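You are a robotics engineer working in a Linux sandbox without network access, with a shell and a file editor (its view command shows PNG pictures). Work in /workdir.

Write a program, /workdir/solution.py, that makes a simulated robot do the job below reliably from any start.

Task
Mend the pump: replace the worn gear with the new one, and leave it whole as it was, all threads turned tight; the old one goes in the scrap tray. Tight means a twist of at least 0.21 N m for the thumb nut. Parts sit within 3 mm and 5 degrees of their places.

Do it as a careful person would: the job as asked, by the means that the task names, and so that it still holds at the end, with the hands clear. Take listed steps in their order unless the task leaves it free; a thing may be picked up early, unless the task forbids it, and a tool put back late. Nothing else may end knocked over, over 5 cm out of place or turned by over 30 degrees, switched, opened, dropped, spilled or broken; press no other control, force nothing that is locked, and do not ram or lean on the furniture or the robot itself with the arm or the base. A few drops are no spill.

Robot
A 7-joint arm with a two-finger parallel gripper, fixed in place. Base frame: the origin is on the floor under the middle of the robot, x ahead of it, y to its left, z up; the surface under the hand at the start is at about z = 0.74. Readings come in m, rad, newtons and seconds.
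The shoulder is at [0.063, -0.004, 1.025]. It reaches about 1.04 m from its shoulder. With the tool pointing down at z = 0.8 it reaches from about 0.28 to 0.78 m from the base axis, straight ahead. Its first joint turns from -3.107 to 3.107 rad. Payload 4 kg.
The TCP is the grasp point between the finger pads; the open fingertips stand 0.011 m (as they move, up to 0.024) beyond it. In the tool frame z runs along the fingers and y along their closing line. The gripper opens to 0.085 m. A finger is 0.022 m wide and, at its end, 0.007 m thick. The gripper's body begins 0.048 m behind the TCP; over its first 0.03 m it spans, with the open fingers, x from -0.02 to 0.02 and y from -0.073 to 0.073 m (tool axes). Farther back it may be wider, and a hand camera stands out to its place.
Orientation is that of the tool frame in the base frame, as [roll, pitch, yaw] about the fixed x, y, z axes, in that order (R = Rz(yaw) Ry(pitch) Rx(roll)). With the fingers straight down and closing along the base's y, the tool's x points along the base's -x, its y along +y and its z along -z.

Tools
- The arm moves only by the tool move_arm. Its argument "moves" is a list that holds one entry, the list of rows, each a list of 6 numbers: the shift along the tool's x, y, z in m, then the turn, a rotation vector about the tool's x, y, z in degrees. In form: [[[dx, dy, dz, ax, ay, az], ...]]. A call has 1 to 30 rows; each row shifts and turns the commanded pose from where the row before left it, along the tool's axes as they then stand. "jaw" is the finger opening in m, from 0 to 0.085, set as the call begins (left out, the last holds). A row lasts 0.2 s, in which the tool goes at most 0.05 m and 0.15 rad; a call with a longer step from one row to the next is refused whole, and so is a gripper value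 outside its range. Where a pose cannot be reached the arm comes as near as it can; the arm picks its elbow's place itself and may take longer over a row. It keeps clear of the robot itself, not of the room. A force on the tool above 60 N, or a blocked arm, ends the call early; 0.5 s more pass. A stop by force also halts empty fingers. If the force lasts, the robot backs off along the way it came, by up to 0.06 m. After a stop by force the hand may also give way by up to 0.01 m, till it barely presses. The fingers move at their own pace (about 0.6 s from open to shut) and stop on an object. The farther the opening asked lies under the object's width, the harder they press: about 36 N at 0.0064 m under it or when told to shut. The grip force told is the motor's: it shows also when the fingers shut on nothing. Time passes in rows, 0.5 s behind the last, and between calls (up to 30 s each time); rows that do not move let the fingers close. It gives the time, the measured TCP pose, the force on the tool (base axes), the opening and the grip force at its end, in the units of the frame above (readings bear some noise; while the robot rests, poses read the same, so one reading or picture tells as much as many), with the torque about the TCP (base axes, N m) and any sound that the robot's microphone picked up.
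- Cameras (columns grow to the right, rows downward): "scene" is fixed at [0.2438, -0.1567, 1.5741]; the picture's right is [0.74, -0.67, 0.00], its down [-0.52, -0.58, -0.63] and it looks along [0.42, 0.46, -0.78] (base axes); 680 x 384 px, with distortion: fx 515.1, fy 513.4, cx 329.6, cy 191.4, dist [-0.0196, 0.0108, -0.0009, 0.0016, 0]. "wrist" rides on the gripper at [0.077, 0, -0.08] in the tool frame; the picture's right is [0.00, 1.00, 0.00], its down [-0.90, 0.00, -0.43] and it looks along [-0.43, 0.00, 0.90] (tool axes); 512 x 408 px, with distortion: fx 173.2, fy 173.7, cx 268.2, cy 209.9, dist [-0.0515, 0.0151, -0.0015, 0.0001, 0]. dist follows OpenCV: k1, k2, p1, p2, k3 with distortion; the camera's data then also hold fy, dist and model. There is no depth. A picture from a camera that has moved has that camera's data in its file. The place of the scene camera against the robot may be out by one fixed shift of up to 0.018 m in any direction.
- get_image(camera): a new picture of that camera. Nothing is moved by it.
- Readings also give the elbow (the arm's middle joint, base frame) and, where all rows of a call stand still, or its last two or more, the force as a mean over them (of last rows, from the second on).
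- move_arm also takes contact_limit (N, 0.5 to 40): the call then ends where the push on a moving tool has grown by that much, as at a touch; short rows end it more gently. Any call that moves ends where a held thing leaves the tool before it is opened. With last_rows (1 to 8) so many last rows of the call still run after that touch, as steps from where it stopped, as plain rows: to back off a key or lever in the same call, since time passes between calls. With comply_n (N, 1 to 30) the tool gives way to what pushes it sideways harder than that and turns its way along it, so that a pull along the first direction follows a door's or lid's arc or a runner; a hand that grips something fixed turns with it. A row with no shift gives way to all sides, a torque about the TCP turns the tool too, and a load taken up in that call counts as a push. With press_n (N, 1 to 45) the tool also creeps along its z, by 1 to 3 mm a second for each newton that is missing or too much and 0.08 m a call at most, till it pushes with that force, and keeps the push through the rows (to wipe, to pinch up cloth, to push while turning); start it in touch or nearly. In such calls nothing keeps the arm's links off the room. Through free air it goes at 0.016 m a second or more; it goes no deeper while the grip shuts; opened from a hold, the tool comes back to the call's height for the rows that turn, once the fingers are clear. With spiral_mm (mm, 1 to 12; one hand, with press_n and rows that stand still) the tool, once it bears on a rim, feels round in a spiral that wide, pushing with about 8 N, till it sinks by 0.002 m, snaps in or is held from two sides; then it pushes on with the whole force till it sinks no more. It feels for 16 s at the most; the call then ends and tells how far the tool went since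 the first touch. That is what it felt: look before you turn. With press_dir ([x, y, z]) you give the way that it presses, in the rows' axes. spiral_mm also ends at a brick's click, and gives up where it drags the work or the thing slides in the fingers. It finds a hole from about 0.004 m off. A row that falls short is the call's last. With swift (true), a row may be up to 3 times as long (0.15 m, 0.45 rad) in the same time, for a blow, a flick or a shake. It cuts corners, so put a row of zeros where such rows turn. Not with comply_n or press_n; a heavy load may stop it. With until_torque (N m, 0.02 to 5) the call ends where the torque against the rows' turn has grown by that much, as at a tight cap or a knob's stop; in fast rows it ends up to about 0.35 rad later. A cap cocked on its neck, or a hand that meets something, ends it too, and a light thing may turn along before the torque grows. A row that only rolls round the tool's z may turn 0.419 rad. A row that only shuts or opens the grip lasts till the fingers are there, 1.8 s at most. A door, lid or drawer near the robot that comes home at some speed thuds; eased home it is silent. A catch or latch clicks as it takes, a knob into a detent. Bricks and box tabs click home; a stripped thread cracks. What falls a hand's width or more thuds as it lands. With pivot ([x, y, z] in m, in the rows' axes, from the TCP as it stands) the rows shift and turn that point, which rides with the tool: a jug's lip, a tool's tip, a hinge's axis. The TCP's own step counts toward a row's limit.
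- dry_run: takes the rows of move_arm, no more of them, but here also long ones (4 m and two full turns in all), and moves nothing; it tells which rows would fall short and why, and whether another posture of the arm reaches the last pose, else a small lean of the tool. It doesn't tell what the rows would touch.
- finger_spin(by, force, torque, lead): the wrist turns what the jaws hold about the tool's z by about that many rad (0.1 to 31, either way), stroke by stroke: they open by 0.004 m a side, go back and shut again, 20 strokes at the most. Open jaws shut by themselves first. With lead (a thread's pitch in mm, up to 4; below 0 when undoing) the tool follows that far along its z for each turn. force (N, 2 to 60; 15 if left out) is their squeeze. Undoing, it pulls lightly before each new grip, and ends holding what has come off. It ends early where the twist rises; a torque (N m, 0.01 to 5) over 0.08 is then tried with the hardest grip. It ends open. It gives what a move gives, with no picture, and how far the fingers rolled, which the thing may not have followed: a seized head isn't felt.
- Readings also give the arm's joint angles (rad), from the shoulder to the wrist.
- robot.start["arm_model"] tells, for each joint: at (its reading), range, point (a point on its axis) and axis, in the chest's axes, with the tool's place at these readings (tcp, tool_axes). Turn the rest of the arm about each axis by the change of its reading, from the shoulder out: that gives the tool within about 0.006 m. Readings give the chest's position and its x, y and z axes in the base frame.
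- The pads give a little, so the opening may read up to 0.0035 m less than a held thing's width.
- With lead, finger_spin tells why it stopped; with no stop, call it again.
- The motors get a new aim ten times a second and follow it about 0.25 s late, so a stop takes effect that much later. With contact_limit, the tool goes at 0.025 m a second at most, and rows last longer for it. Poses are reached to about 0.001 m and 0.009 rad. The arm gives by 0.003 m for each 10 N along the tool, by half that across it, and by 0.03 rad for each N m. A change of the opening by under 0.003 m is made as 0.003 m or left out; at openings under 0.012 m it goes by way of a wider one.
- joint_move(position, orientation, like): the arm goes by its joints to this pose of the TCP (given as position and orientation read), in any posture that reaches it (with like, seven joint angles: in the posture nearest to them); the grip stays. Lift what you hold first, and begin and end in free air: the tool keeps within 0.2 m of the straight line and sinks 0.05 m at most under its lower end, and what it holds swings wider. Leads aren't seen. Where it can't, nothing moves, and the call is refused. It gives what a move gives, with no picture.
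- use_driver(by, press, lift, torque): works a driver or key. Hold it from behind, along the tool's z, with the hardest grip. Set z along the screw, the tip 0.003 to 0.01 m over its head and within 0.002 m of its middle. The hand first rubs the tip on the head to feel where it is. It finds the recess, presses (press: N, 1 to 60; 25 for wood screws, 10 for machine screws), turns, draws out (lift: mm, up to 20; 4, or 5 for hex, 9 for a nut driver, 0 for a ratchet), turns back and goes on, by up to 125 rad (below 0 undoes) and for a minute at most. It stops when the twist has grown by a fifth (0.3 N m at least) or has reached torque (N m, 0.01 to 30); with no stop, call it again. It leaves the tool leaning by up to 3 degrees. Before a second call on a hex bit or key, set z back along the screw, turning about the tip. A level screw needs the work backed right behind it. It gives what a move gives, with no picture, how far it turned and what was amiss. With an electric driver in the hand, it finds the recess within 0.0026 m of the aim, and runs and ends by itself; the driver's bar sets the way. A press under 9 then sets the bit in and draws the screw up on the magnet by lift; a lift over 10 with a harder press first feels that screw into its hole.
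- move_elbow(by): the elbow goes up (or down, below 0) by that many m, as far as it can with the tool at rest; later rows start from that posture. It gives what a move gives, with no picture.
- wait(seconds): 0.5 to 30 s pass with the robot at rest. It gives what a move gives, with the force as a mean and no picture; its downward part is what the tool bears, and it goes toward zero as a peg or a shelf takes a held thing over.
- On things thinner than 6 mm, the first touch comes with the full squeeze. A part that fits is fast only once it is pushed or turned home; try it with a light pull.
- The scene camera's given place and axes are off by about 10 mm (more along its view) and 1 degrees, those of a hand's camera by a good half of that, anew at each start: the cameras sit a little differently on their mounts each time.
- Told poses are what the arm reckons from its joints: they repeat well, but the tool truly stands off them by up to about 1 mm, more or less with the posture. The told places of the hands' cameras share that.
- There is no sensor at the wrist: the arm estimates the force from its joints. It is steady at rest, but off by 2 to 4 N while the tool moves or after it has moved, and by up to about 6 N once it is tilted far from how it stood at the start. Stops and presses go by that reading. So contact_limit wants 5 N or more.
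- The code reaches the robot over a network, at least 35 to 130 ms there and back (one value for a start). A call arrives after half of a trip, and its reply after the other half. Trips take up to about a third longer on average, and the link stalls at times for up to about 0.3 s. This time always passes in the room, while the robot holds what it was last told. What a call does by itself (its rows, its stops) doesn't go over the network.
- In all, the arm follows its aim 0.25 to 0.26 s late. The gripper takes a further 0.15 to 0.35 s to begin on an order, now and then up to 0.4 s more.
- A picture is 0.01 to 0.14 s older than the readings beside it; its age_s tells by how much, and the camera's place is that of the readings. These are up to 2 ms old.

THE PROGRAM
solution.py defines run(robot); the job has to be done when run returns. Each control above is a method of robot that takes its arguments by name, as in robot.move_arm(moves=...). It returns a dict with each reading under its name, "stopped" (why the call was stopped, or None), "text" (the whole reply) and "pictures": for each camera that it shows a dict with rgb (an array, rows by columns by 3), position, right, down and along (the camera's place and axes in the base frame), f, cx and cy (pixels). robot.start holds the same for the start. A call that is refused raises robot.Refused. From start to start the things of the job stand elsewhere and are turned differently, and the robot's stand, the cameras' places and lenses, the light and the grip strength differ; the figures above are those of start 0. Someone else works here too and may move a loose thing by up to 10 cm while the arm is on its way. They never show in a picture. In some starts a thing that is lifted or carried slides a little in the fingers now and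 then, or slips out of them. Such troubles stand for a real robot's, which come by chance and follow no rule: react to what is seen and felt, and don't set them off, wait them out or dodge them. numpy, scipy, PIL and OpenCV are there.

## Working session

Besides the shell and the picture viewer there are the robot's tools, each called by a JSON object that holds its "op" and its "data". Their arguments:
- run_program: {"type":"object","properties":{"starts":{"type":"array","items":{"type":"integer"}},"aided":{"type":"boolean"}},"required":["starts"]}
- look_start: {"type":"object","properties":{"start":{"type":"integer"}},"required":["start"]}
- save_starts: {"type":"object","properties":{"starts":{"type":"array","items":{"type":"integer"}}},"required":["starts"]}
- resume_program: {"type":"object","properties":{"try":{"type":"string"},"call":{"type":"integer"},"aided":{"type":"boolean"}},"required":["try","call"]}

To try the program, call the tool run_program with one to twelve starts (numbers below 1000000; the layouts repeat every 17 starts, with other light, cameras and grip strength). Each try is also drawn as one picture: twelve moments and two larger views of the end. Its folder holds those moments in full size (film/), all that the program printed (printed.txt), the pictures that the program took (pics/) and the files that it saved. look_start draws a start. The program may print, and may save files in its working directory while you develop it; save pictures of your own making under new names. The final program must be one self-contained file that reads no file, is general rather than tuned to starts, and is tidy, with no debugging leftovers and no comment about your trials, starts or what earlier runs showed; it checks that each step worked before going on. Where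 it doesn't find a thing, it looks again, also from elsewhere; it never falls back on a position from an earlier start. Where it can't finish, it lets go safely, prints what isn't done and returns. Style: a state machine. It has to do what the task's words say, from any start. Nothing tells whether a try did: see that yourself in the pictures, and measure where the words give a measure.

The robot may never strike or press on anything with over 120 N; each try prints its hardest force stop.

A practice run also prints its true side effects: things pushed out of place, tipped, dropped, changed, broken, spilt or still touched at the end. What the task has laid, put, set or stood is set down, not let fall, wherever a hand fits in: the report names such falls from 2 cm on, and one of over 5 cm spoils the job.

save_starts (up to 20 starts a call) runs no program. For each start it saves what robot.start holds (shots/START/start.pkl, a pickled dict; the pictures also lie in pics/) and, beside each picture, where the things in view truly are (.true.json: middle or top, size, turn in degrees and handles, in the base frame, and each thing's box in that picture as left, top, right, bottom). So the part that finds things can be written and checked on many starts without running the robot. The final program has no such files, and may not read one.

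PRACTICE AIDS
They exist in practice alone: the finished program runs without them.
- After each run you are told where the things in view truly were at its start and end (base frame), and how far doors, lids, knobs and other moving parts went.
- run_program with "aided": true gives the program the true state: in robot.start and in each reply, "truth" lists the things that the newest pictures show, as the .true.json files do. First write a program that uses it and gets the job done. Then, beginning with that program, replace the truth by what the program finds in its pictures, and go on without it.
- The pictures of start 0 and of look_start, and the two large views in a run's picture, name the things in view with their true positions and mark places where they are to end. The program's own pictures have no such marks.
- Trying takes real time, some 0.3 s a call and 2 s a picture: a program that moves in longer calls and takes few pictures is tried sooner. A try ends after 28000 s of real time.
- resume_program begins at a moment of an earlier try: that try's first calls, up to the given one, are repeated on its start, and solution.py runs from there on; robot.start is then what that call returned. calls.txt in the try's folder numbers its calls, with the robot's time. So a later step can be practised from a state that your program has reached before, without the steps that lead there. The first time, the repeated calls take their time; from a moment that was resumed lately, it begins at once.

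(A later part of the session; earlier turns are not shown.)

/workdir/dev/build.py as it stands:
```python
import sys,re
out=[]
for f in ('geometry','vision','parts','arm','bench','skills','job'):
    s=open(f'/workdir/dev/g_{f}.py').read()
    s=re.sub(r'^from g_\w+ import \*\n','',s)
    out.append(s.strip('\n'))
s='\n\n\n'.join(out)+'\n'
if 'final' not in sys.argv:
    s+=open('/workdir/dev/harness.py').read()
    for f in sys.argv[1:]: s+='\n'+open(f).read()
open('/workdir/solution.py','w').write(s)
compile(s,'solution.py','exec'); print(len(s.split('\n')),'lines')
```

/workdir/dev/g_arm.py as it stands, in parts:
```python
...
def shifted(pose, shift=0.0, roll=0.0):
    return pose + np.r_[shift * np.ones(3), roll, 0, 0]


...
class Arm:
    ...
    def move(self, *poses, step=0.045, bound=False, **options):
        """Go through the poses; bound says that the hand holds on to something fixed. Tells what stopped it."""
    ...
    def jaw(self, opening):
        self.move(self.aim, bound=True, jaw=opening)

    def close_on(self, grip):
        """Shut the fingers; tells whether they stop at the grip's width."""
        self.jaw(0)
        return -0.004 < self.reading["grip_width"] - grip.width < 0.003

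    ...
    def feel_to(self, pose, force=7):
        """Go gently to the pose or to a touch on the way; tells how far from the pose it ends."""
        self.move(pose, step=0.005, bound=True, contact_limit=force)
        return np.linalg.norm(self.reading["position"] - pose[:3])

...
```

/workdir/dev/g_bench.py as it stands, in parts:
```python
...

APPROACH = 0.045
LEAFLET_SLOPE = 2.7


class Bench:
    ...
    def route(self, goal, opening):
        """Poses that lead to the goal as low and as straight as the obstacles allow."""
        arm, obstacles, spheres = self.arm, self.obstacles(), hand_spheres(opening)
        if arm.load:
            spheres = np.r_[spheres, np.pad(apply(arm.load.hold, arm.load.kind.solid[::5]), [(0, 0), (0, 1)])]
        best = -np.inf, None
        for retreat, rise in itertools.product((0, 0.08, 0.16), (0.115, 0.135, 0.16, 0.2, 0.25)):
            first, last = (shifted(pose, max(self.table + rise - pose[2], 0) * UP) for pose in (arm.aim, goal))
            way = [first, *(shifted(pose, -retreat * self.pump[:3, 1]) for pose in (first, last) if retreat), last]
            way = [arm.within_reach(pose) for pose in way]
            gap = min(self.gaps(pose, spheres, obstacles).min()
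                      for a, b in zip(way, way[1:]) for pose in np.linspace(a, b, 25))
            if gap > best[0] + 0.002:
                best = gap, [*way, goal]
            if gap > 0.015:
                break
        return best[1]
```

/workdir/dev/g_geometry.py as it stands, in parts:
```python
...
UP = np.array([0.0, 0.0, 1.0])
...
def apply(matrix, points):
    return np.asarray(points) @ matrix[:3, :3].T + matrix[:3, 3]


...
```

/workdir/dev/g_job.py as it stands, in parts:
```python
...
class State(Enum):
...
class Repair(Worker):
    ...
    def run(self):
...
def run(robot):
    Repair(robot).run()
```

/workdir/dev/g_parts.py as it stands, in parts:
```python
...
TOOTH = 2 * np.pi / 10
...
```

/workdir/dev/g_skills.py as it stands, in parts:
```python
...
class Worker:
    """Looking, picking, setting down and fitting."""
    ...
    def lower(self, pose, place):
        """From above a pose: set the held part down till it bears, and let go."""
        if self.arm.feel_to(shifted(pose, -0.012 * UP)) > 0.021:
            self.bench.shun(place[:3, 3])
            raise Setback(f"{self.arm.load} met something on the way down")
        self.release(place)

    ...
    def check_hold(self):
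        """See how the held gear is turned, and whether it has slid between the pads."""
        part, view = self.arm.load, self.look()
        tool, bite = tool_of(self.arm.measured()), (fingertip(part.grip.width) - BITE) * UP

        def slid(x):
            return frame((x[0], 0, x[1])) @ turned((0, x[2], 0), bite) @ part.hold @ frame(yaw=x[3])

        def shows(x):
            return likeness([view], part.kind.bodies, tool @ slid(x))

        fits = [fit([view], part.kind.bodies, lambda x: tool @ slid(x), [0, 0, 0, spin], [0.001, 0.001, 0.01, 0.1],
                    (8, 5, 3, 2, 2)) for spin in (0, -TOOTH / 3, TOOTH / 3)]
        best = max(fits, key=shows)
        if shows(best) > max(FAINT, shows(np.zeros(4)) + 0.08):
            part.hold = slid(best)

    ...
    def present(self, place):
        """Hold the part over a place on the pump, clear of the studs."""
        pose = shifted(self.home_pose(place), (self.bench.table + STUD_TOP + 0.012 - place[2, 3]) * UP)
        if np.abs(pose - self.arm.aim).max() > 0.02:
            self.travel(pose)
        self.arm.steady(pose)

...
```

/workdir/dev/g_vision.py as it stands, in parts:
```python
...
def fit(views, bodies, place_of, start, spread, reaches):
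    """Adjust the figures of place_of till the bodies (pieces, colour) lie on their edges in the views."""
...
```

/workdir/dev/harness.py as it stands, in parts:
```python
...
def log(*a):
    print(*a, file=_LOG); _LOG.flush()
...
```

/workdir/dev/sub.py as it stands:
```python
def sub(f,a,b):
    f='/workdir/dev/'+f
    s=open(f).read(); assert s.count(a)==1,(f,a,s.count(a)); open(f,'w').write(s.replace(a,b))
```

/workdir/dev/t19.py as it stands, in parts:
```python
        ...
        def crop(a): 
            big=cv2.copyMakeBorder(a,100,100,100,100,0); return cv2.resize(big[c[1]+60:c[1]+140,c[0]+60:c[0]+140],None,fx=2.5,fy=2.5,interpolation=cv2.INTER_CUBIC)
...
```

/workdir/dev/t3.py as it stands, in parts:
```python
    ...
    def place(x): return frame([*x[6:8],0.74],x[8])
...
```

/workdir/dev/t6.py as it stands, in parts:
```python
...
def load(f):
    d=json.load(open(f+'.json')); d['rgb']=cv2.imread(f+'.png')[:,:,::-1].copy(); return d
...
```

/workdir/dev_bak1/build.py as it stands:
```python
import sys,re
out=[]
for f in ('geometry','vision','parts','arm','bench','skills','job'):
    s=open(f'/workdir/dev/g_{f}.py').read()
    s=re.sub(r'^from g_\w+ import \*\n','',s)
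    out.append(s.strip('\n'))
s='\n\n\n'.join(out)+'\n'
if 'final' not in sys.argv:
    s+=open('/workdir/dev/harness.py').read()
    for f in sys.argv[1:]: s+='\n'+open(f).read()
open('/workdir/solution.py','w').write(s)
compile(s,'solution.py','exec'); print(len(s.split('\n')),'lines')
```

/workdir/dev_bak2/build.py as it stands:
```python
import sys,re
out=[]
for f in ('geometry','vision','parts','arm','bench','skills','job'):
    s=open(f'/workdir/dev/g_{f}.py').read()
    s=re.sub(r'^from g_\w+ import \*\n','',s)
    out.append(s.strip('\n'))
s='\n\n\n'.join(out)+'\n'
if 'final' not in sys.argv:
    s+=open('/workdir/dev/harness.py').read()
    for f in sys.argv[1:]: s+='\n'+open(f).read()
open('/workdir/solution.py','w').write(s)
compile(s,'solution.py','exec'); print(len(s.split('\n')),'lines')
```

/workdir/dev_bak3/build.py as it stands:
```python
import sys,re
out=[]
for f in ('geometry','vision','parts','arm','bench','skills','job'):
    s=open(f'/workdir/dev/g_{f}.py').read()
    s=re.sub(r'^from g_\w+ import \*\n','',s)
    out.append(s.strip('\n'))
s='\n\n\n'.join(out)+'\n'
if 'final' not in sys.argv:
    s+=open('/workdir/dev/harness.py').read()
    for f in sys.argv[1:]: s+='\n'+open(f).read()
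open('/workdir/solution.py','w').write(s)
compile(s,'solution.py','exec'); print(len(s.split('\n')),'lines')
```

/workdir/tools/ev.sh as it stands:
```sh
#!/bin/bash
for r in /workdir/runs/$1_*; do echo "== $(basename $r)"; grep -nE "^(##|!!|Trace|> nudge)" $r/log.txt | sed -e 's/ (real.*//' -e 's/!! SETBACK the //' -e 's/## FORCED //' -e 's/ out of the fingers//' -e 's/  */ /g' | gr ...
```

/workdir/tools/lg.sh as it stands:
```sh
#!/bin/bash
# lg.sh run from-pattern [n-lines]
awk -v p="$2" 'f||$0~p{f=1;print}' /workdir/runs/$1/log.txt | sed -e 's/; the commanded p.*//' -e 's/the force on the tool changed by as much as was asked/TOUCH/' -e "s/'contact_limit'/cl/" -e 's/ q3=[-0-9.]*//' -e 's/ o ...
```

```bash
cd /workdir; for s in 213 215; do echo == $s; awk '$1>=160 && $1<=205' runs/034_start$s/calls.txt | awk '{printf "%s:%s:%s ", $1,$2,substr($4,1,4)}'; echo; ls runs/034_start$s/pics | grep png | sed -n 13,19p | tr '\n' ' '; echo; done; tools/lg.sh 035_start215 '> scrap_worn_gear' 40 200
python3 - <<'E'
from PIL import Image
import glob
rows=[]
for s in (213,215):
    f=sorted(glob.glob(f'/workdir/runs/034_start{s}/pics/*_wrist.png'))
    rows.append(Image.open(f[12]).convert('RGB')); print(f[12])
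f=sorted(glob.glob('/workdir/runs/034_start214/pics/*_wrist.png')); rows.append(Image.open(f[12]).convert('RGB')); print(f[12])
W=Image.new('RGB',(3*600,600))
for i,r in enumerate(rows): W.paste(r.crop((168,110,368,310)).resize((600,600),Image.LANCZOS),(600*i,0))
W.save('/workdir/dev/v_hold.png')
E
```

```text
== 213
160:346.3:move 161:349.8:move 162:353.6:move 163:355.2:move 164:358.5:move 165:360.3:move 166:362.0:move 167:365.4:move 168:368.6:move 169:370.0:move 170:373.4:move 171:375.6:move 172:378.5:move 173:378.6:get_ 174:380.7:move 175:380.8:get_ 176:383.5:move 177:383.5:get_ 178:387.2:move 179:387.2:get_ 180:389.9:move 181:390.0:get_ 182:392.7:move 183:392.7:get_ 184:402.1:move 185:402.1:get_ 186:404.8:move 187:404.9:get_ 188:407.6:move 189:407.6:get_ 190:421.1:move 191:422.0:move 192:422.8:move 193:422.8:get_ 194:431.0:move 195:431.1:get_ 196:433.8:move 197:433.9:get_ 198:436.6:move 199:436.6:get_ 200:449.7:move 201:450.4:move 202:451.2:move 203:451.2:get_ 204:463.5:move 205:464.2:move 
025_wrist.png 186_wrist.png 192_wrist.png 208_wrist.png 210_wrist.png 212_wrist.png 215_wrist.png 
== 215
160:358.4:move 161:358.4:get_ 162:360.9:move 163:364.3:move 164:366.6:move 165:368.2:move 166:371.6:move 167:373.7:move 168:375.4:move 169:378.8:move 170:381.1:move 171:382.8:move 172:386.4:move 173:389.0:move 174:390.7:move 175:391.8:move 176:393.0:move 177:394.0:move 178:398.0:move 179:398.1:get_ 180:400.1:move 181:400.2:get_ 182:402.4:move 183:402.5:get_ 184:406.1:move 185:406.2:get_ 186:408.2:move 187:408.3:get_ 188:410.4:move 189:410.5:get_ 190:417.4:move 191:417.5:get_ 192:422.3:move 193:424.7:move 194:425.9:move 195:427.9:move 196:431.4:move 197:431.5:get_ 198:434.4:move 199:435.6:move 200:436.4:move 201:438.2:move 202:438.3:get_ 203:440.3:move 204:440.4:get_ 205:442.3:move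 
026_wrist.png 187_wrist.png 195_wrist.png 215_wrist.png 217_wrist.png 219_wrist.png 221_wrist.png 
> scrap_worn_gear (real 423)
> pick worn gear (real 423)
 [160] move6 {'jaw': 0.03} t=348.2 p=[0.6088 0.3342 0.8577] h=1.043 q7=0.25 F=[0.4, -0.2, -0.1] Mz=0.06 w=0.0308 
 [161] move1 t=349.0 p=[0.6089 0.3337 0.8573] h=1.043 q7=0.25 F=[0.3, -0.1, 0.3] Mz=0.06 w=0.0308 
 [162] move1 t=349.8 p=[0.6099 0.3339 0.8586] h=1.052 q7=0.25 F=[0.3, 0.1, -1.1] Mz=0.02 w=0.0308 
 [163] move1 t=351.0 p=[0.6098 0.334 0.8583] h=1.052 q7=0.25 F=[0.3, 0.1, -1.2] Mz=0.02 w=0.0308 
 [164] move10 {cl: 8} t=353.6 p=[0.6095 0.3336 0.8132] h=1.044 q7=0.21 F=[-0.2, 1.7, 0.6] Mz=0.18 w=0.0308 
 [165] move1 {'jaw': 0} t=354.8 p=[0.6094 0.3337 0.813 ] h=1.045 q7=0.22 F=[-0.6, 0.2, -0.5] Mz=0.11 w=0.0121 
> lift worn gear (real 429)
 [166] move16 {cl: 15} t=358.6 p=[0.6092 0.3339 0.8912] h=1.045 q7=0.26 F=[0.8, 1.5, -2.0] Mz=0.1 w=0.0121 
< lift [0.0004 0. 0.0591] tilt 179.7 yaw 149.8 Grip(width=0.012, opening=0.03, low=0.0345, high=None, cost=0)
 [167] move7 t=361.3 p=[0.4814 0.1658 0.8434] h=1.044 q7=0.21 F=[-0.8, 1.2, -0.7] Mz=0.21 w=0.0121 
 [168] image 
 T worn gear [0.481, 0.166, 0.81] y-69.0 t0
 search scrap tray 1 0.85 [0.4845 0.1675 0.7524] t0 y95.9 | 0.85 [0.4845 0.1675 0.7524] t0 y95.9 | 0.83 [0.484 0.1675 0.7524] t0 y95.1
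< identify 0.881879358291626 [0.4845 0.1675 0.7524] t0 askew False
 [169] move11 {cl: 7} t=364.2 p=[0.4812 0.1662 0.8027] h=1.045 q7=0.17 F=[0.2, 0.1, 0.4] Mz=0.29 w=0.0121 stopped in row 11: TOUCH
 [170] move1 {'jaw': 0.03} t=365.4 p=[0.4812 0.1662 0.8027] h=1.045 q7=0.17 F=[0.4, -0.1, 0.0] Mz=0.28 w=0.0304 
 [171] move2 t=366.4 p=[0.4812 0.166 0.8479] h=1.044 q7=0.22 F=[1.0, 1.3, -2.1] Mz=0.16 w=0.0304 
 [172] move5 {'jaw': 0.085} t=368.2 p=[0.3821 0.1282 0.8997] h=1.046 q7=0.29 F=[0.2, 0.6, -0.9] Mz=0.19 w=0.085 
 [173] image 
 T worn gear [0.481, 0.166, 0.769] y-69.0 t0
 [174] move6 {'jaw': 0.085} t=370.4 p=[0.5023 0.0589 0.8995] h=1.044 q7=0.51 F=[0.3, 1.2, -0.2] Mz=-0.01 w=0.085 
 [175] image
 [176] move6 {'jaw': 0.085} t=372.5 p=[0.5008 0.1984 0.9003] h=1.045 q7=0.25 F=[0.1, 0.1, -0.9] Mz=0.2 w=0.085 
 [177] image
 search scrap tray 3 0.81 [0.4833 0.166 0.7524] t0 y95.8 | 0.81 [0.4833 0.166 0.7524] t0 y95.8 | 0.80 [0.4833 0.1661 0.7524] t0 y95.2
< identify 0.8359775829315186 [0.4833 0.166 0.7524] t0 askew False
end real 457.9820342063904
/workdir/runs/034_start213/pics/192_wrist.png
/workdir/runs/034_start215/pics/195_wrist.png
/workdir/runs/034_start214/pics/199_wrist.png
```

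View /workdir/dev/v_hold.png

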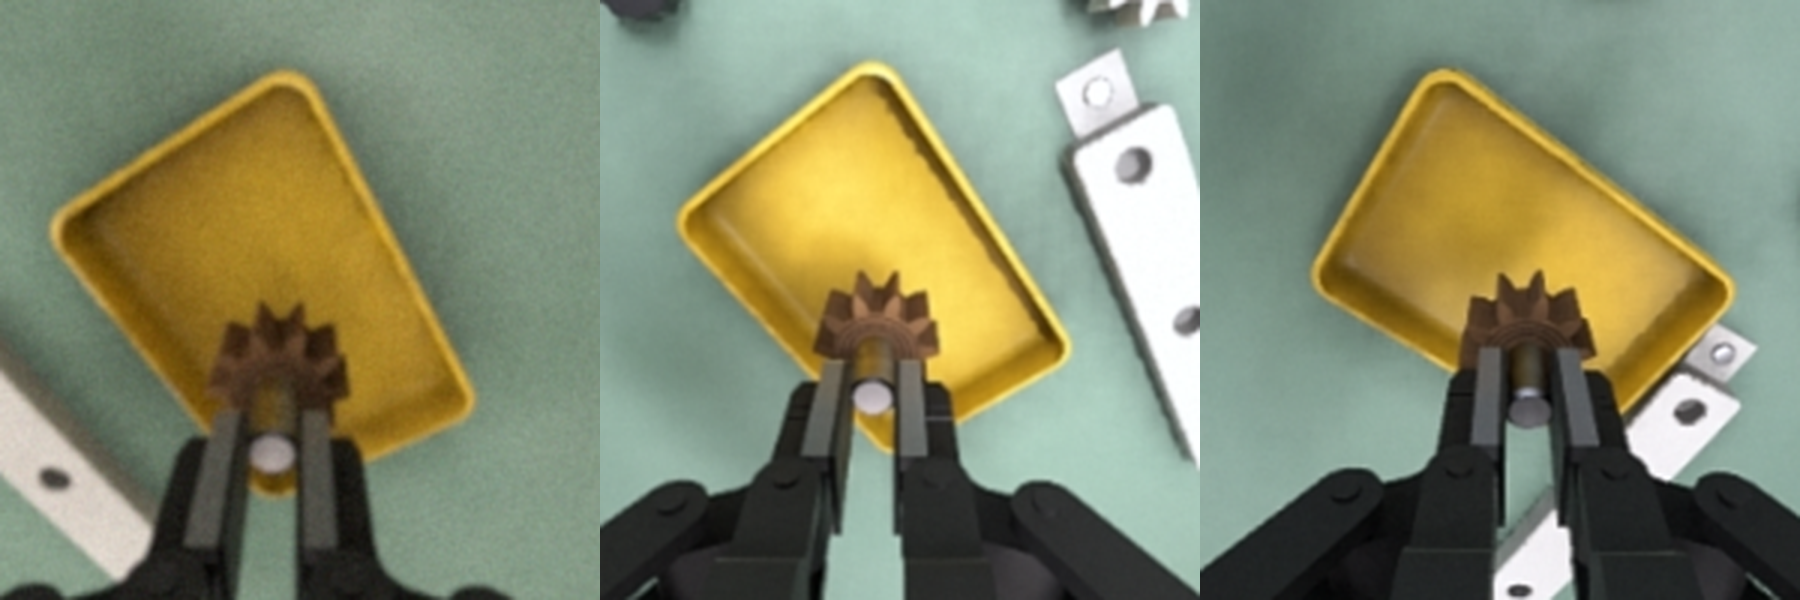

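```bash
cd /workdir/dev; cat m_slide.py; cat > m_probe.py <<'E'
def MODE(job):
    arm = job.arm
    def gear(): return [(t['centre'], t['tilt']) for t in job.robot.get_image(camera='wrist')['truth'] if t['name'] == 'worn gear']
    print('tcp', arm.reading['position'], 'gear', gear())
    arm.feel_to(shifted(arm.aim, -0.052 * UP))
    print('touch tcp', arm.reading['position'], arm.reading['stopped'], 'gear', gear())
E
python3 build.py m_probe.py
```

```text
import random
_rng = None; _armed = None
_present0 = Worker.present
def _present(self, place):
    global _armed
    part = self.arm.load
    if part is _armed:
        _armed = None
        x = [_rng.uniform(-0.005, 0.005), _rng.uniform(-0.004, 0), np.radians(_rng.uniform(-7, 7))]
        log('## SLIDE', part.kind.name, np.round([x[0]*1000, x[1]*1000, np.degrees(x[2])], 1))
        part.hold = frame((x[0], 0, x[1])) @ turned((0, x[2], 0), (fingertip(part.grip.width) - BITE) * UP) @ part.hold
    return _present0(self, place)
Worker.present = _present
def drive(job, step, part=None):
    global _armed
    _armed = part
    for k in range(PATIENCE + 1):
        try:
            step(); log('## OK after', k); return
        except Setback as e:
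            print(e); job.get_clear()
    log('## FAILED'); raise RuntimeError('gave up')
def MODE(job):
    global _rng
    _rng = random.Random(int(job.robot.start['pictures']['scene']['rgb'].astype(int).sum()))
    for step in (job.find_pump, job.survey, job.remove_nuts, job.remove_nuts, job.remove_cover, job.find_worn_gear, job.scrap_worn_gear): drive(job, step)
    def take_out(): job.put_aside(job.new, job.bench.on_pump(0.05, -0.12))
    drive(job, job.fit_new_gear, job.new); drive(job, take_out); drive(job, job.fit_new_gear, job.new)
    drive(job, job.fit_cover, job.cover); drive(job, job.remove_cover); drive(job, job.fit_cover, job.cover)
    for n in job.nuts: drive(job, job.fit_nuts, n)
    drive(job, job.tighten_nuts); drive(job, job.tighten_nuts); drive(job, job.check)
1470 lines
```

{"op": "resume_program", "data": {"try": "034_start215", "call": 161, "aided": true}}

```text
start 215: the program ran to its end; ended at 361 s after 3 calls; force stops 0; side effects: mp worn is still touched; picture: runs/036_start215/film.png
truly, at the start (base frame, m): new gear middle [0.603, 0.218, 0.765], turned 126.0 degrees; pump gasket middle [0.61, 0.35, 0.791], turned -90.0 degrees; pump cover middle [0.61, 0.35, 0.797], turned -90.0 degrees; thumb nut middle [0.61, 0.404, 0.817], turned -90.0 degrees; thumb nut middle [0.61, 0.296, 0.817], turned -90.0 degrees; scrap tray top [0.484, 0.166, 0.744], turned 96.0 degrees; scrap tray middle [0.484, 0.166, 0.752], turned 96.0 degrees
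truly, at the end (base frame, m): steel gear middle [0.61, 0.367, 0.779], turned -90.0 degrees; new gear middle [0.603, 0.218, 0.765], turned 126.0 degrees; pump gasket middle [0.61, 0.35, 0.791], turned -90.0 degrees; pump cover middle [0.39, 0.371, 0.751], turned -90.0 degrees; thumb nut middle [0.465, 0.454, 0.749], turned 42.0 degrees; thumb nut middle [0.47, 0.291, 0.749], turned 35.0 degrees; worn gear middle [0.482, 0.166, 0.769], turned -67.0 degrees; scrap tray top [0.484, 0.166, 0.744], turned 96.0 degrees; scrap tray middle [0.484, 0.166, 0.752], turned 96.0 degrees; leaflet middle [0.819, 0.414, 0.873], turned -84.0 degrees
tcp [0.4812, 0.166, 0.8446] gear [([0.481, 0.166, 0.8], 1)]
touch tcp [0.482, 0.1658, 0.8139] stopped in row 8: the force on the tool changed by as much as was asked; the commanded pose now lies on the row's line, as far along as the tool got gear [([0.482, 0.166, 0.769], 1)]
```

```bash
cd /workdir/dev; python3 - <<'E'
from sub import sub
sub('g_bench.py','''APPROACH = 0.045
''','''APPROACH = 0.045
SAG = 0.015  # how far a part can slide down between the pads and still be held
''')
sub('g_bench.py','''            spheres = np.r_[spheres, np.pad(apply(arm.load.hold, arm.load.kind.solid[::5]), [(0, 0), (0, 1)])]
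''','''            load = apply(arm.load.hold, arm.load.kind.solid[::5])
            spheres = np.r_[spheres, np.c_[load, np.full(len(load), SAG / 3)]]
''')
sub('g_skills.py','''        if self.arm.feel_to(shifted(pose, -0.012 * UP)) > 0.021:
''','''        if self.arm.feel_to(shifted(pose, -0.012 * UP)) > 0.013 + SAG:
''')
sub('g_skills.py','''STUD_TOP + 0.012 - place[2, 3]''','''STUD_TOP + SAG + 0.003 - place[2, 3]''')
sub('g_skills.py','''        fits = [fit([view], part.kind.bodies, lambda x: tool @ slid(x), [0, 0, 0, spin], [0.001, 0.001, 0.01, 0.1],
                    (8, 5, 3, 2, 2)) for spin in (0, -TOOTH / 3, TOOTH / 3)]
''','''        fits = [fit([view], part.kind.bodies, lambda x: tool @ slid(x), [0, sag, 0, spin], [0.001, 0.001, 0.01, 0.1],
                    (8, 5, 3, 2, 2)) for sag in (0, 0.4 * SAG, 0.8 * SAG) for spin in (0, -TOOTH / 3, TOOTH / 3)]
''')
E
cat > m_sag.py <<'E'
import random, sys
_lift1 = Worker.lift
_done = Counter()
def _lift(self, part, hold, grip):
    state = sys._getframe(1)
    names = []
    while state: names.append(state.f_code.co_name); state = state.f_back
    key = (id(part), [n for n in names if n.upper() in State.__members__][0])
    if 'pick' in names and 'unscrew' not in names and grip is part.kind.grips[0] and hold[2, 2] < -0.99 and not _done[key]:
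        _done[key] += 1
        d = _rng.uniform(0.004, 0.012)
        log('## SAG', part.kind.name, round(d * 1000, 1))
        self.arm.jaw(grip.opening); self.arm.move(shifted(self.arm.aim, d * UP)); self.arm.close_on(grip)
    return _lift1(self, part, hold, grip)
Worker.lift = _lift
def MODE(job):
    global _rng
    _rng = random.Random(int(job.robot.start['pictures']['scene']['rgb'].astype(int).sum()))
    job.run()
E
python3 build.py m_sag.py; awk 'length>120{print FILENAME": "FNR}' g_*.py
```

```text
1485 lines
```

{"op": "run_program", "data": {"starts": [0,5,6,10,11,15,16,1], "aided": true}}

```text
start 0: the program ran to its end; ended at 1498 s after 809 calls; force stops 0; side effects: none; picture: runs/037_start0/film.png
truly, at the start (base frame, m): new gear middle [0.671, 0.121, 0.765], turned 166.0 degrees; pump gasket middle [0.61, 0.25, 0.791], turned -90.0 degrees; pump cover middle [0.61, 0.25, 0.797], turned -90.0 degrees; thumb nut middle [0.61, 0.304, 0.817], turned -90.0 degrees; thumb nut middle [0.61, 0.196, 0.817], turned -90.0 degrees; scrap tray top [0.7, 0.01, 0.744], turned -90.0 degrees; leaflet middle [0.808, 0.342, 0.873], turned -90.0 degrees
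truly, at the end (base frame, m): pump gasket middle [0.61, 0.25, 0.791], turned -90.0 degrees; pump cover middle [0.609, 0.25, 0.797], turned -90.0 degrees; thumb nut middle [0.61, 0.304, 0.818], turned -9.0 degrees; worn gear middle [0.7, 0.009, 0.769], turned -72.0 degrees; scrap tray top [0.7, 0.01, 0.744], turned -90.0 degrees
FIT_NUTS: the thumb nut doesn't find its stud
FIT_NUTS: the thumb nut slipped out of the fingers
FIT_NUTS: the thumb nut isn't on its stud
FIT_NUTS: the thumb nut isn't to be seen
FIT_NUTS: the thumb nut isn't to be seen
FIT_NUTS: the thumb nut isn't to be seen
FIT_NUTS: the thumb nut isn't to be seen
FIT_NUTS: the thumb nut isn't to be seen
FIT_NUTS: the thumb nut isn't to be seen
Not done: FIT_NUTS, TIGHTEN_NUTS, CHECK

start 5: the program ran to its end; ended at 968 s after 443 calls; force stops 0; side effects: none; picture: runs/037_start5/film.png
truly, at the start (base frame, m): new gear middle [0.495, 0.127, 0.765], turned -117.0 degrees; pump gasket middle [0.61, 0.3, 0.791], turned -90.0 degrees; pump cover middle [0.61, 0.3, 0.797], turned -90.0 degrees; thumb nut middle [0.61, 0.354, 0.817], turned -90.0 degrees; thumb nut middle [0.61, 0.246, 0.817], turned -90.0 degrees; scrap tray top [0.7, 0.06, 0.744], turned -90.0 degrees
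truly, at the end (base frame, m): pump gasket middle [0.61, 0.3, 0.791], turned -90.0 degrees; pump cover middle [0.61, 0.3, 0.797], turned -90.0 degrees; thumb nut middle [0.61, 0.354, 0.817], turned 113.0 degrees; thumb nut middle [0.61, 0.246, 0.817], turned 162.0 degrees; worn gear middle [0.7, 0.06, 0.769], turned -72.0 degrees; scrap tray top [0.7, 0.06, 0.744], turned -90.0 degrees; leaflet middle [0.827, 0.414, 0.873], turned -90.0 degrees; scrap tray middle [0.7, 0.06, 0.752], turned -90.0 degrees
FIT_NUTS: the thumb nut doesn't find its stud
FIT_NUTS: the thumb nut doesn't find its stud
The pump is mended and the worn gear lies in the scrap tray.

start 6: the program ran to its end; ended at 1018 s after 435 calls; force stops 0; side effects: none; picture: runs/037_start6/film.png
truly, at the start (base frame, m): new gear middle [0.579, 0.245, 0.765], turned -39.0 degrees; pump gasket middle [0.66, 0.25, 0.791], turned -90.0 degrees; pump cover middle [0.66, 0.25, 0.797], turned -90.0 degrees; thumb nut middle [0.66, 0.304, 0.817], turned -90.0 degrees; thumb nut middle [0.66, 0.196, 0.817], turned -90.0 degrees; scrap tray top [0.724, 0.06, 0.744], turned 176.0 degrees; scrap tray middle [0.724, 0.06, 0.752], turned 176.0 degrees
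truly, at the end (base frame, m): pump gasket middle [0.66, 0.25, 0.791], turned -90.0 degrees; pump cover middle [0.66, 0.25, 0.797], turned -91.0 degrees; thumb nut middle [0.66, 0.304, 0.817], turned 102.0 degrees; thumb nut middle [0.66, 0.196, 0.817], turned -85.0 degrees; worn gear middle [0.722, 0.06, 0.769], turned -72.0 degrees; scrap tray top [0.724, 0.06, 0.744], turned 176.0 degrees; scrap tray middle [0.724, 0.06, 0.752], turned 176.0 degrees; leaflet middle [0.892, 0.363, 0.873], turned -101.0 degrees
FIT_NUTS: the thumb nut doesn't find its stud
FIT_NUTS: the thumb nut doesn't find its stud
The pump is mended and the worn gear lies in the scrap tray.

start 10: the program ran to its end; ended at 1069 s after 481 calls; force stops 0; side effects: none; picture: runs/037_start10/film.png
truly, at the start (base frame, m): new gear middle [0.457, 0.24, 0.765], turned 146.0 degrees; pump gasket middle [0.61, 0.3, 0.791], turned -90.0 degrees; pump cover middle [0.61, 0.3, 0.797], turned -90.0 degrees; thumb nut middle [0.61, 0.354, 0.817], turned -90.0 degrees; thumb nut middle [0.61, 0.246, 0.817], turned -90.0 degrees; scrap tray top [0.486, 0.128, 0.744], turned -5.0 degrees; scrap tray middle [0.486, 0.128, 0.752], turned -5.0 degrees
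truly, at the end (base frame, m): pump gasket middle [0.61, 0.3, 0.791], turned -90.0 degrees; pump cover middle [0.61, 0.301, 0.797], turned -90.0 degrees; thumb nut middle [0.61, 0.354, 0.817], turned 104.0 degrees; thumb nut middle [0.61, 0.246, 0.817], turned 112.0 degrees; worn gear middle [0.486, 0.128, 0.769], turned -72.0 degrees; scrap tray top [0.486, 0.128, 0.744], turned -5.0 degrees; scrap tray middle [0.486, 0.128, 0.752], turned -5.0 degrees
FIT_COVER: the cover slipped out of the fingers
FIT_NUTS: the thumb nut doesn't find its stud
FIT_NUTS: the thumb nut doesn't find its stud
The pump is mended and the worn gear lies in the scrap tray.

start 11: the program ran to its end; ended at 1318 s after 784 calls; force stops 0; side effects: mp nut on the floor; picture: runs/037_start11/film.png
truly, at the start (base frame, m): new gear middle [0.603, 0.218, 0.765], turned 126.0 degrees; pump gasket middle [0.61, 0.35, 0.791], turned -90.0 degrees; pump cover middle [0.61, 0.35, 0.797], turned -90.0 degrees; thumb nut middle [0.61, 0.404, 0.817], turned -90.0 degrees; thumb nut middle [0.61, 0.296, 0.817], turned -90.0 degrees; scrap tray top [0.484, 0.166, 0.744], turned 96.0 degrees
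truly, at the end (base frame, m): new gear middle [0.603, 0.218, 0.765], turned 126.0 degrees; pump gasket middle [0.61, 0.35, 0.791], turned -90.0 degrees; pump cover middle [0.61, 0.35, 0.797], turned -90.0 degrees; thumb nut middle [0.464, 0.455, 0.749], turned 43.0 degrees; scrap tray top [0.484, 0.166, 0.744], turned 96.0 degrees; scrap tray middle [0.484, 0.166, 0.752], turned 96.0 degrees
REMOVE_NUTS: the fingers missed the thumb nut
REMOVE_NUTS: the thumb nut isn't on its stud
REMOVE_NUTS: the thumb nut isn't to be seen
REMOVE_NUTS: the thumb nut isn't to be seen
REMOVE_NUTS: the thumb nut isn't to be seen
REMOVE_NUTS: the thumb nut isn't to be seen
REMOVE_NUTS: the thumb nut isn't to be seen
REMOVE_NUTS: the thumb nut isn't to be seen
REMOVE_NUTS: the thumb nut isn't to be seen
Not done: REMOVE_NUTS, REMOVE_COVER, FIND_WORN_GEAR, SCRAP_WORN_GEAR, FIT_NEW_GEAR, FIT_COVER, FIT_NUTS, TIGHTEN_NUTS, CHECK

start 15: the program ran to its end; ended at 1152 s after 543 calls; force stops 0; side effects: none; picture: runs/037_start15/film.png
truly, at the start (base frame, m): new gear middle [0.538, 0.189, 0.765], turned -22.0 degrees; pump gasket middle [0.61, 0.2, 0.791], turned -90.0 degrees; pump cover middle [0.61, 0.2, 0.797], turned -90.0 degrees; thumb nut middle [0.61, 0.254, 0.817], turned -90.0 degrees; thumb nut middle [0.61, 0.146, 0.817], turned -90.0 degrees; scrap tray top [0.681, 0.039, 0.744], turned 67.0 degrees
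truly, at the end (base frame, m): pump gasket middle [0.61, 0.201, 0.791], turned -90.0 degrees; pump cover middle [0.61, 0.2, 0.797], turned -90.0 degrees; thumb nut middle [0.61, 0.254, 0.817], turned 97.0 degrees; thumb nut middle [0.61, 0.146, 0.817], turned 172.0 degrees; worn gear middle [0.682, 0.041, 0.769], turned -71.0 degrees; scrap tray top [0.681, 0.039, 0.744], turned 67.0 degrees; scrap tray middle [0.681, 0.039, 0.752], turned 67.0 degrees; leaflet middle [0.877, 0.227, 0.873], turned -95.0 degrees
FIT_COVER: the cover slipped out of the fingers
FIT_NUTS: the thumb nut doesn't find its stud
FIT_NUTS: the thumb nut doesn't find its stud
FIT_NUTS: the thumb nut slipped out of the fingers
FIT_NUTS: the thumb nut slipped out of the fingers
The pump is mended and the worn gear lies in the scrap tray.

start 16: the program ran to its end; ended at 1133 s after 538 calls; force stops 0; side effects: none; picture: runs/037_start16/film.png
truly, at the start (base frame, m): new gear middle [0.69, 0.172, 0.765], turned 155.0 degrees; pump gasket middle [0.66, 0.3, 0.791], turned -90.0 degrees; pump cover middle [0.66, 0.3, 0.797], turned -90.0 degrees; thumb nut middle [0.66, 0.354, 0.817], turned -90.0 degrees; thumb nut middle [0.66, 0.246, 0.817], turned -90.0 degrees; scrap tray top [0.75, 0.06, 0.744], turned -90.0 degrees
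truly, at the end (base frame, m): pump gasket middle [0.66, 0.3, 0.791], turned -90.0 degrees; pump cover middle [0.66, 0.3, 0.797], turned -90.0 degrees; thumb nut middle [0.66, 0.354, 0.817], turned 77.0 degrees; thumb nut middle [0.66, 0.246, 0.817], turned 47.0 degrees; worn gear middle [0.749, 0.06, 0.769], turned -72.0 degrees; scrap tray top [0.75, 0.06, 0.744], turned -90.0 degrees; leaflet middle [0.859, 0.427, 0.873], turned -94.0 degrees; scrap tray middle [0.75, 0.06, 0.752], turned -90.0 degrees
FIT_COVER: the cover slipped out of the fingers
FIT_NUTS: the thumb nut doesn't find its stud
FIT_NUTS: the thumb nut doesn't find its stud
FIT_NUTS: the thumb nut slipped out of the fingers
The pump is mended and the worn gear lies in the scrap tray.

start 1: the program ran to its end; ended at 1052 s after 473 calls; force stops 0; side effects: none; picture: runs/037_start1/film.png
truly, at the start (base frame, m): new gear middle [0.48, -0.002, 0.765], turned 180.0 degrees; pump gasket middle [0.61, 0.2, 0.791], turned -90.0 degrees; pump cover middle [0.61, 0.2, 0.797], turned -90.0 degrees; thumb nut middle [0.61, 0.254, 0.817], turned -90.0 degrees; thumb nut middle [0.61, 0.146, 0.817], turned -90.0 degrees; scrap tray top [0.7, -0.04, 0.744], turned -90.0 degrees; scrap tray middle [0.7, -0.04, 0.752], turned -90.0 degrees
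truly, at the end (base frame, m): pump gasket middle [0.61, 0.2, 0.791], turned -90.0 degrees; pump cover middle [0.61, 0.2, 0.797], turned -90.0 degrees; thumb nut middle [0.61, 0.254, 0.817], turned 104.0 degrees; thumb nut middle [0.61, 0.146, 0.817], turned 162.0 degrees; worn gear middle [0.706, -0.038, 0.768], turned -90.0 degrees; scrap tray top [0.7, -0.04, 0.744], turned -90.0 degrees; leaflet middle [0.779, 0.353, 0.873], turned -84.0 degrees; scrap tray middle [0.7, -0.04, 0.752], turned -90.0 degrees
SCRAP_WORN_GEAR: the worn gear slipped out of the fingers
FIT_COVER: the cover doesn't go on
FIT_NUTS: the thumb nut doesn't find its stud
FIT_NUTS: the thumb nut doesn't find its stud
While getting clear: the thumb nut slipped out of the fingers
The pump is mended and the worn gear lies in the scrap tray.
```

```bash
cd /workdir; cat > tools/ln.sh <<'E'
#!/bin/bash
sed -n "$2,$3p" /workdir/runs/$1/log.txt | sed -e 's/; the commanded p.*//' -e 's/the force on the tool changed by as much as was asked/TOUCH/' -e "s/'contact_limit'/cl/" -e 's/ q3=[-0-9.]*//' -e 's/ o=\[[^,]*, [^,]*, \([^]]*\)\]/ h=\1/' -e 's/  */ /g' | cut -c1-${4:-200}
E
chmod +x tools/ln.sh; tools/ev.sh 037; n=$(grep -n "fingers missed" runs/037_start11/log.txt | head -1 | cut -d: -f1); tools/ln.sh 037_start11 $((n-28)) $((n+22))
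```

```text
== 037_start0
183:## SAG cover 4.2;210:## SAG worn gear 7.8;254:## SAG new gear 4.8;309:## SAG cover 6.3;346:## SAG thumb nut 10.7;359:thumb nut doesn't find its stud;462:## SAG thumb nut 11.0;470:thumb nut slipped;549:thumb nut isn't on its stud;662:thumb nut isn't to be seen;786:thumb nut isn't to be seen;895:thumb nut isn't to be seen;1004:thumb nut isn't to be seen;1113:thumb nut isn't to be seen;1222:thumb nut isn't to be seen;
== 037_start1
193:## SAG cover 5.5;224:## SAG worn gear 12.0;237:worn gear slipped;271:## SAG new gear 9.2;326:## SAG cover 11.0;355:cover doesn't go on;417:## SAG thumb nut 9.5;431:thumb nut doesn't find its stud;539:## SAG thumb nut 11.7;552:thumb nut doesn't find its stud;557:thumb nut slipped;
== 037_start10
192:## SAG cover 10.0;220:## SAG worn gear 4.1;265:## SAG new gear 5.7;315:## SAG cover 8.6;323:cover slipped;430:## SAG thumb nut 7.3;443:thumb nut doesn't find its stud;550:## SAG thumb nut 5.8;562:thumb nut doesn't find its stud;
== 037_start11
180:fingers missed the thumb nut;191:thumb nut isn't on its stud;313:thumb nut isn't to be seen;459:thumb nut isn't to be seen;591:thumb nut isn't to be seen;737:thumb nut isn't to be seen;859:thumb nut isn't to be seen;1014:thumb nut isn't to be seen;1160:thumb nut isn't to be seen;
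== 037_start15
191:## SAG cover 4.5;219:## SAG worn gear 9.1;262:## SAG new gear 9.7;313:## SAG cover 5.1;319:cover slipped;398:## SAG thumb nut 11.0;411:thumb nut doesn't find its stud;518:## SAG thumb nut 10.3;532:thumb nut doesn't find its stud;562:thumb nut slipped;609:thumb nut slipped;
== 037_start16
185:## SAG cover 8.2;215:## SAG worn gear 5.1;258:## SAG new gear 8.3;332:## SAG cover 11.6;340:cover slipped;422:## SAG thumb nut 6.0;436:thumb nut doesn't find its stud;542:## SAG thumb nut 6.2;554:thumb nut doesn't find its stud;586:thumb nut slipped;
== 037_start5
193:## SAG cover 4.6;224:## SAG worn gear 8.6;267:## SAG new gear 8.7;318:## SAG cover 4.0;357:## SAG thumb nut 10.7;369:thumb nut doesn't find its stud;478:## SAG thumb nut 5.4;491:thumb nut doesn't find its stud;
== 037_start6
186:## SAG cover 11.4;213:## SAG worn gear 5.9;256:## SAG new gear 6.4;309:## SAG cover 6.6;350:## SAG thumb nut 9.2;364:thumb nut doesn't find its stud;472:## SAG thumb nut 7.9;486:thumb nut doesn't find its stud;
 [121] move13 t=262.1 p=[0.6092 0.2971 0.8397] h=-2.009 q7=-2.01 F=[0.2, 0.3, -0.4] Mz=-0.19 w=0.044 
 [122] move1 {'jaw': 0} t=264.0 p=[0.6096 0.2968 0.8399] h=-2.007 q7=-2.01 F=[0.8, -0.9, 0.7] Mz=-0.12 w=0.028 
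 [123] move13 t=269.0 p=[0.6101 0.2963 0.841 ] h=3.002 q7=2.04 F=[0.4, -4.0, -1.0] Mz=-0.11 w=0.028 
 [124] move1 t=269.9 p=[0.6102 0.2963 0.841 ] h=3.002 q7=2.04 F=[2.3, -2.6, -7.9] Mz=-0.11 w=0.028 
 [125] move1 {'jaw': 0.044} t=271.5 p=[0.6102 0.2964 0.8411] h=3.002 q7=2.05 F=[-1.2, -0.1, 0.5] Mz=-0.16 w=0.0444 
 [126] move1 t=272.3 p=[0.6093 0.2973 0.8408] h=3.002 q7=2.04 F=[-0.8, 0.1, 0.1] Mz=-0.02 w=0.0444 
 [127] move13 t=277.1 p=[0.6091 0.2973 0.8419] h=-2.011 q7=-1.97 F=[-0.1, -0.7, 0.0] Mz=-0.05 w=0.0444 
 [128] move1 t=278.0 p=[0.6089 0.298 0.8406] h=-2.006 q7=-1.97 F=[-0.6, -1.0, 0.5] Mz=0.03 w=0.0444 
 [129] move1 {'jaw': 0} t=279.7 p=[0.6097 0.2974 0.8407] h=-1.998 q7=-1.96 F=[-2.0, -1.5, 0.4] Mz=-0.01 w=0.0272 
 [130] move13 t=284.6 p=[0.6104 0.2962 0.8418] h=3.0 q7=2.04 F=[0.1, -4.7, -0.2] Mz=0.05 w=0.0272 
 [131] move1 t=285.4 p=[0.6104 0.2962 0.8418] h=3.0 q7=2.04 F=[2.3, -3.4, -7.2] Mz=0.06 w=0.0272 
 [132] move1 {'jaw': 0.044} t=287.1 p=[0.6104 0.2962 0.8419] h=2.997 q7=2.04 F=[-0.3, -0.4, -0.6] Mz=0.06 w=0.044 
 [133] move1 t=287.9 p=[0.6094 0.2976 0.8414] h=2.997 q7=2.04 F=[-1.6, -0.6, -0.5] Mz=-0.12 w=0.044 
 [134] move13 t=292.8 p=[0.6097 0.2973 0.8416] h=-2.005 q7=-1.97 F=[-1.5, -0.5, -0.7] Mz=-0.05 w=0.044 
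 [135] move1 {'jaw': 0} t=294.6 p=[0.6098 0.2975 0.8419] h=-2.004 q7=-1.97 F=[0.4, -0.8, -0.5] Mz=-0.23 w=0.0276 
 [136] move13 t=299.5 p=[0.6104 0.2962 0.8429] h=3.0 q7=2.05 F=[-0.4, -3.3, -1.3] Mz=0.13 w=0.0276 
 [137] move1 t=300.3 p=[0.6104 0.2962 0.843 ] h=3.0 q7=2.06 F=[2.0, -2.0, -8.6] Mz=0.1 w=0.0276 
 [138] move1 {'jaw': 0.044} t=301.9 p=[0.6104 0.2963 0.8431] h=3.004 q7=2.06 F=[-0.9, -0.3, -0.8] Mz=0.05 w=0.0444 
 [139] move1 t=302.8 p=[0.6094 0.2976 0.8437] h=3.004 q7=2.06 F=[-1.2, -0.3, 0.9] Mz=0.02 w=0.0444 
 [140] move13 t=307.7 p=[0.6095 0.2977 0.8435] h=-2.009 q7=-2.02 F=[-1.6, -1.3, 0.3] Mz=0.09 w=0.0444 
 [141] move1 t=308.6 p=[0.6093 0.2974 0.8432] h=-2.005 q7=-2.02 F=[-1.1, -0.5, -0.3] Mz=0.09 w=0.0444 
 [142] move1 {'jaw': 0} t=310.0 p=[0.6098 0.2971 0.8434] h=-2.005 q7=-2.02 F=[0.3, -0.8, -0.2] Mz=0.09 w=0.0276 
 [143] move13 t=314.8 p=[0.6101 0.2964 0.845 ] h=3.004 q7=2.02 F=[-0.1, -3.0, -0.4] Mz=-0.02 w=0.0276 
 [144] move1 t=315.6 p=[0.6097 0.2967 0.8484] h=3.004 q7=2.02 F=[0.8, -2.6, -2.0] Mz=-0.11 w=0.0276 
 [145] move1 {'jaw': 0.044} t=316.8 p=[0.6095 0.2972 0.8489] h=2.995 q7=2.01 F=[-1.3, -0.1, -0.1] Mz=-0.08 w=0.044 
 [146] move1 t=317.6 p=[0.6096 0.297 0.8439] h=2.995 q7=2.01 F=[-0.6, -0.2, 0.3] Mz=-0.01 w=0.044 
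 [147] move13 t=322.5 p=[0.6092 0.2975 0.8441] h=-2.004 q7=-1.99 F=[-0.3, -0.2, 0.0] Mz=0.08 w=0.044 heard: thud
 [148] move1 {'jaw': 0} t=323.9 p=[0.6096 0.2974 0.8441] h=-2.002 q7=-1.99 F=[0.9, -1.6, -0.4] Mz=0.19 w=0.0076 
!! SETBACK the fingers missed the thumb nut
> get_clear (real 457)
 [149] move1 {'jaw': 0.0196} t=325.1 p=[0.6091 0.2978 0.844 ] h=-2.002 q7=-1.99 F=[-1.7, -1.5, -0.8] Mz=0.15 w=0.02 
 [150] move8 {cl: 15} t=327.3 p=[0.6095 0.2973 0.8805] h=-2.002 q7=-2.02 F=[-1.0, -1.1, -0.4] Mz=-0.23 w=0.02 
> remove_nuts (real 460)
> unscrew thumb nut (real 460)
> touch (real 460)
 [151] move3 {'jaw': 0.001} t=329.0 p=[0.6093 0.2982 0.8767] h=-2.002 q7=-2.02 F=[-1.6, -1.1, -0.4] Mz=-0.08 w=0.0 
 [152] move8 {cl: 6} t=331.3 p=[0.6089 0.2966 0.8467] h=-2.002 q7=-2.00 F=[-0.7, -0.9, 1.1] Mz=-0.03 w=0.0 stopped in row 8: TOUCH
 [153] move1 t=332.1 p=[0.6094 0.2977 0.8759] h=-2.004 q7=-2.02 F=[0.3, -0.8, -1.8] Mz=-0.07 w=0.0 
< touch -5.1 mm
!! SETBACK the thumb nut isn't on its stud
> get_clear (real 465)
 [154] move1 {'jaw': 0.012} t=333.3 p=[0.6097 0.2976 0.8769] h=-2.004 q7=-2.02 F=[-0.7, -0.6, -0.6] Mz=-0.06 w=0.012 
 [155] move1 {cl: 15} t=334.1 p=[0.6094 0.2974 0.8803] h=-2.004 q7=-2.03 F=[-0.5, -1.1, 0.0] Mz=-0.17 w=0.012 
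> remove_nuts (real 466)
> pick thumb nut (real 466)
 [156] move6 {'jaw': 0.085} t=337.2 p=[0.5255 0.3423 0.9003] h=-1.48 q7=-1.59 F=[-0.7, -0.2, -0.8] Mz=-0.31 w=0.0852 
 [157] image 
 T thumb nut [0.464, 0.455, 0.749] y43.0 t0 
 T thumb nut [-4.843, -0.25, 0.014] y31.0 t90
 [158] move6 {'jaw': 0.085} t=339.6 p=[0.6455 0.2728 0.9004] h=-1.482 q7=-1.55 F=[-1.8, 0.1, -0.6] Mz=-0.07 w=0.0852 
 [159] image
```

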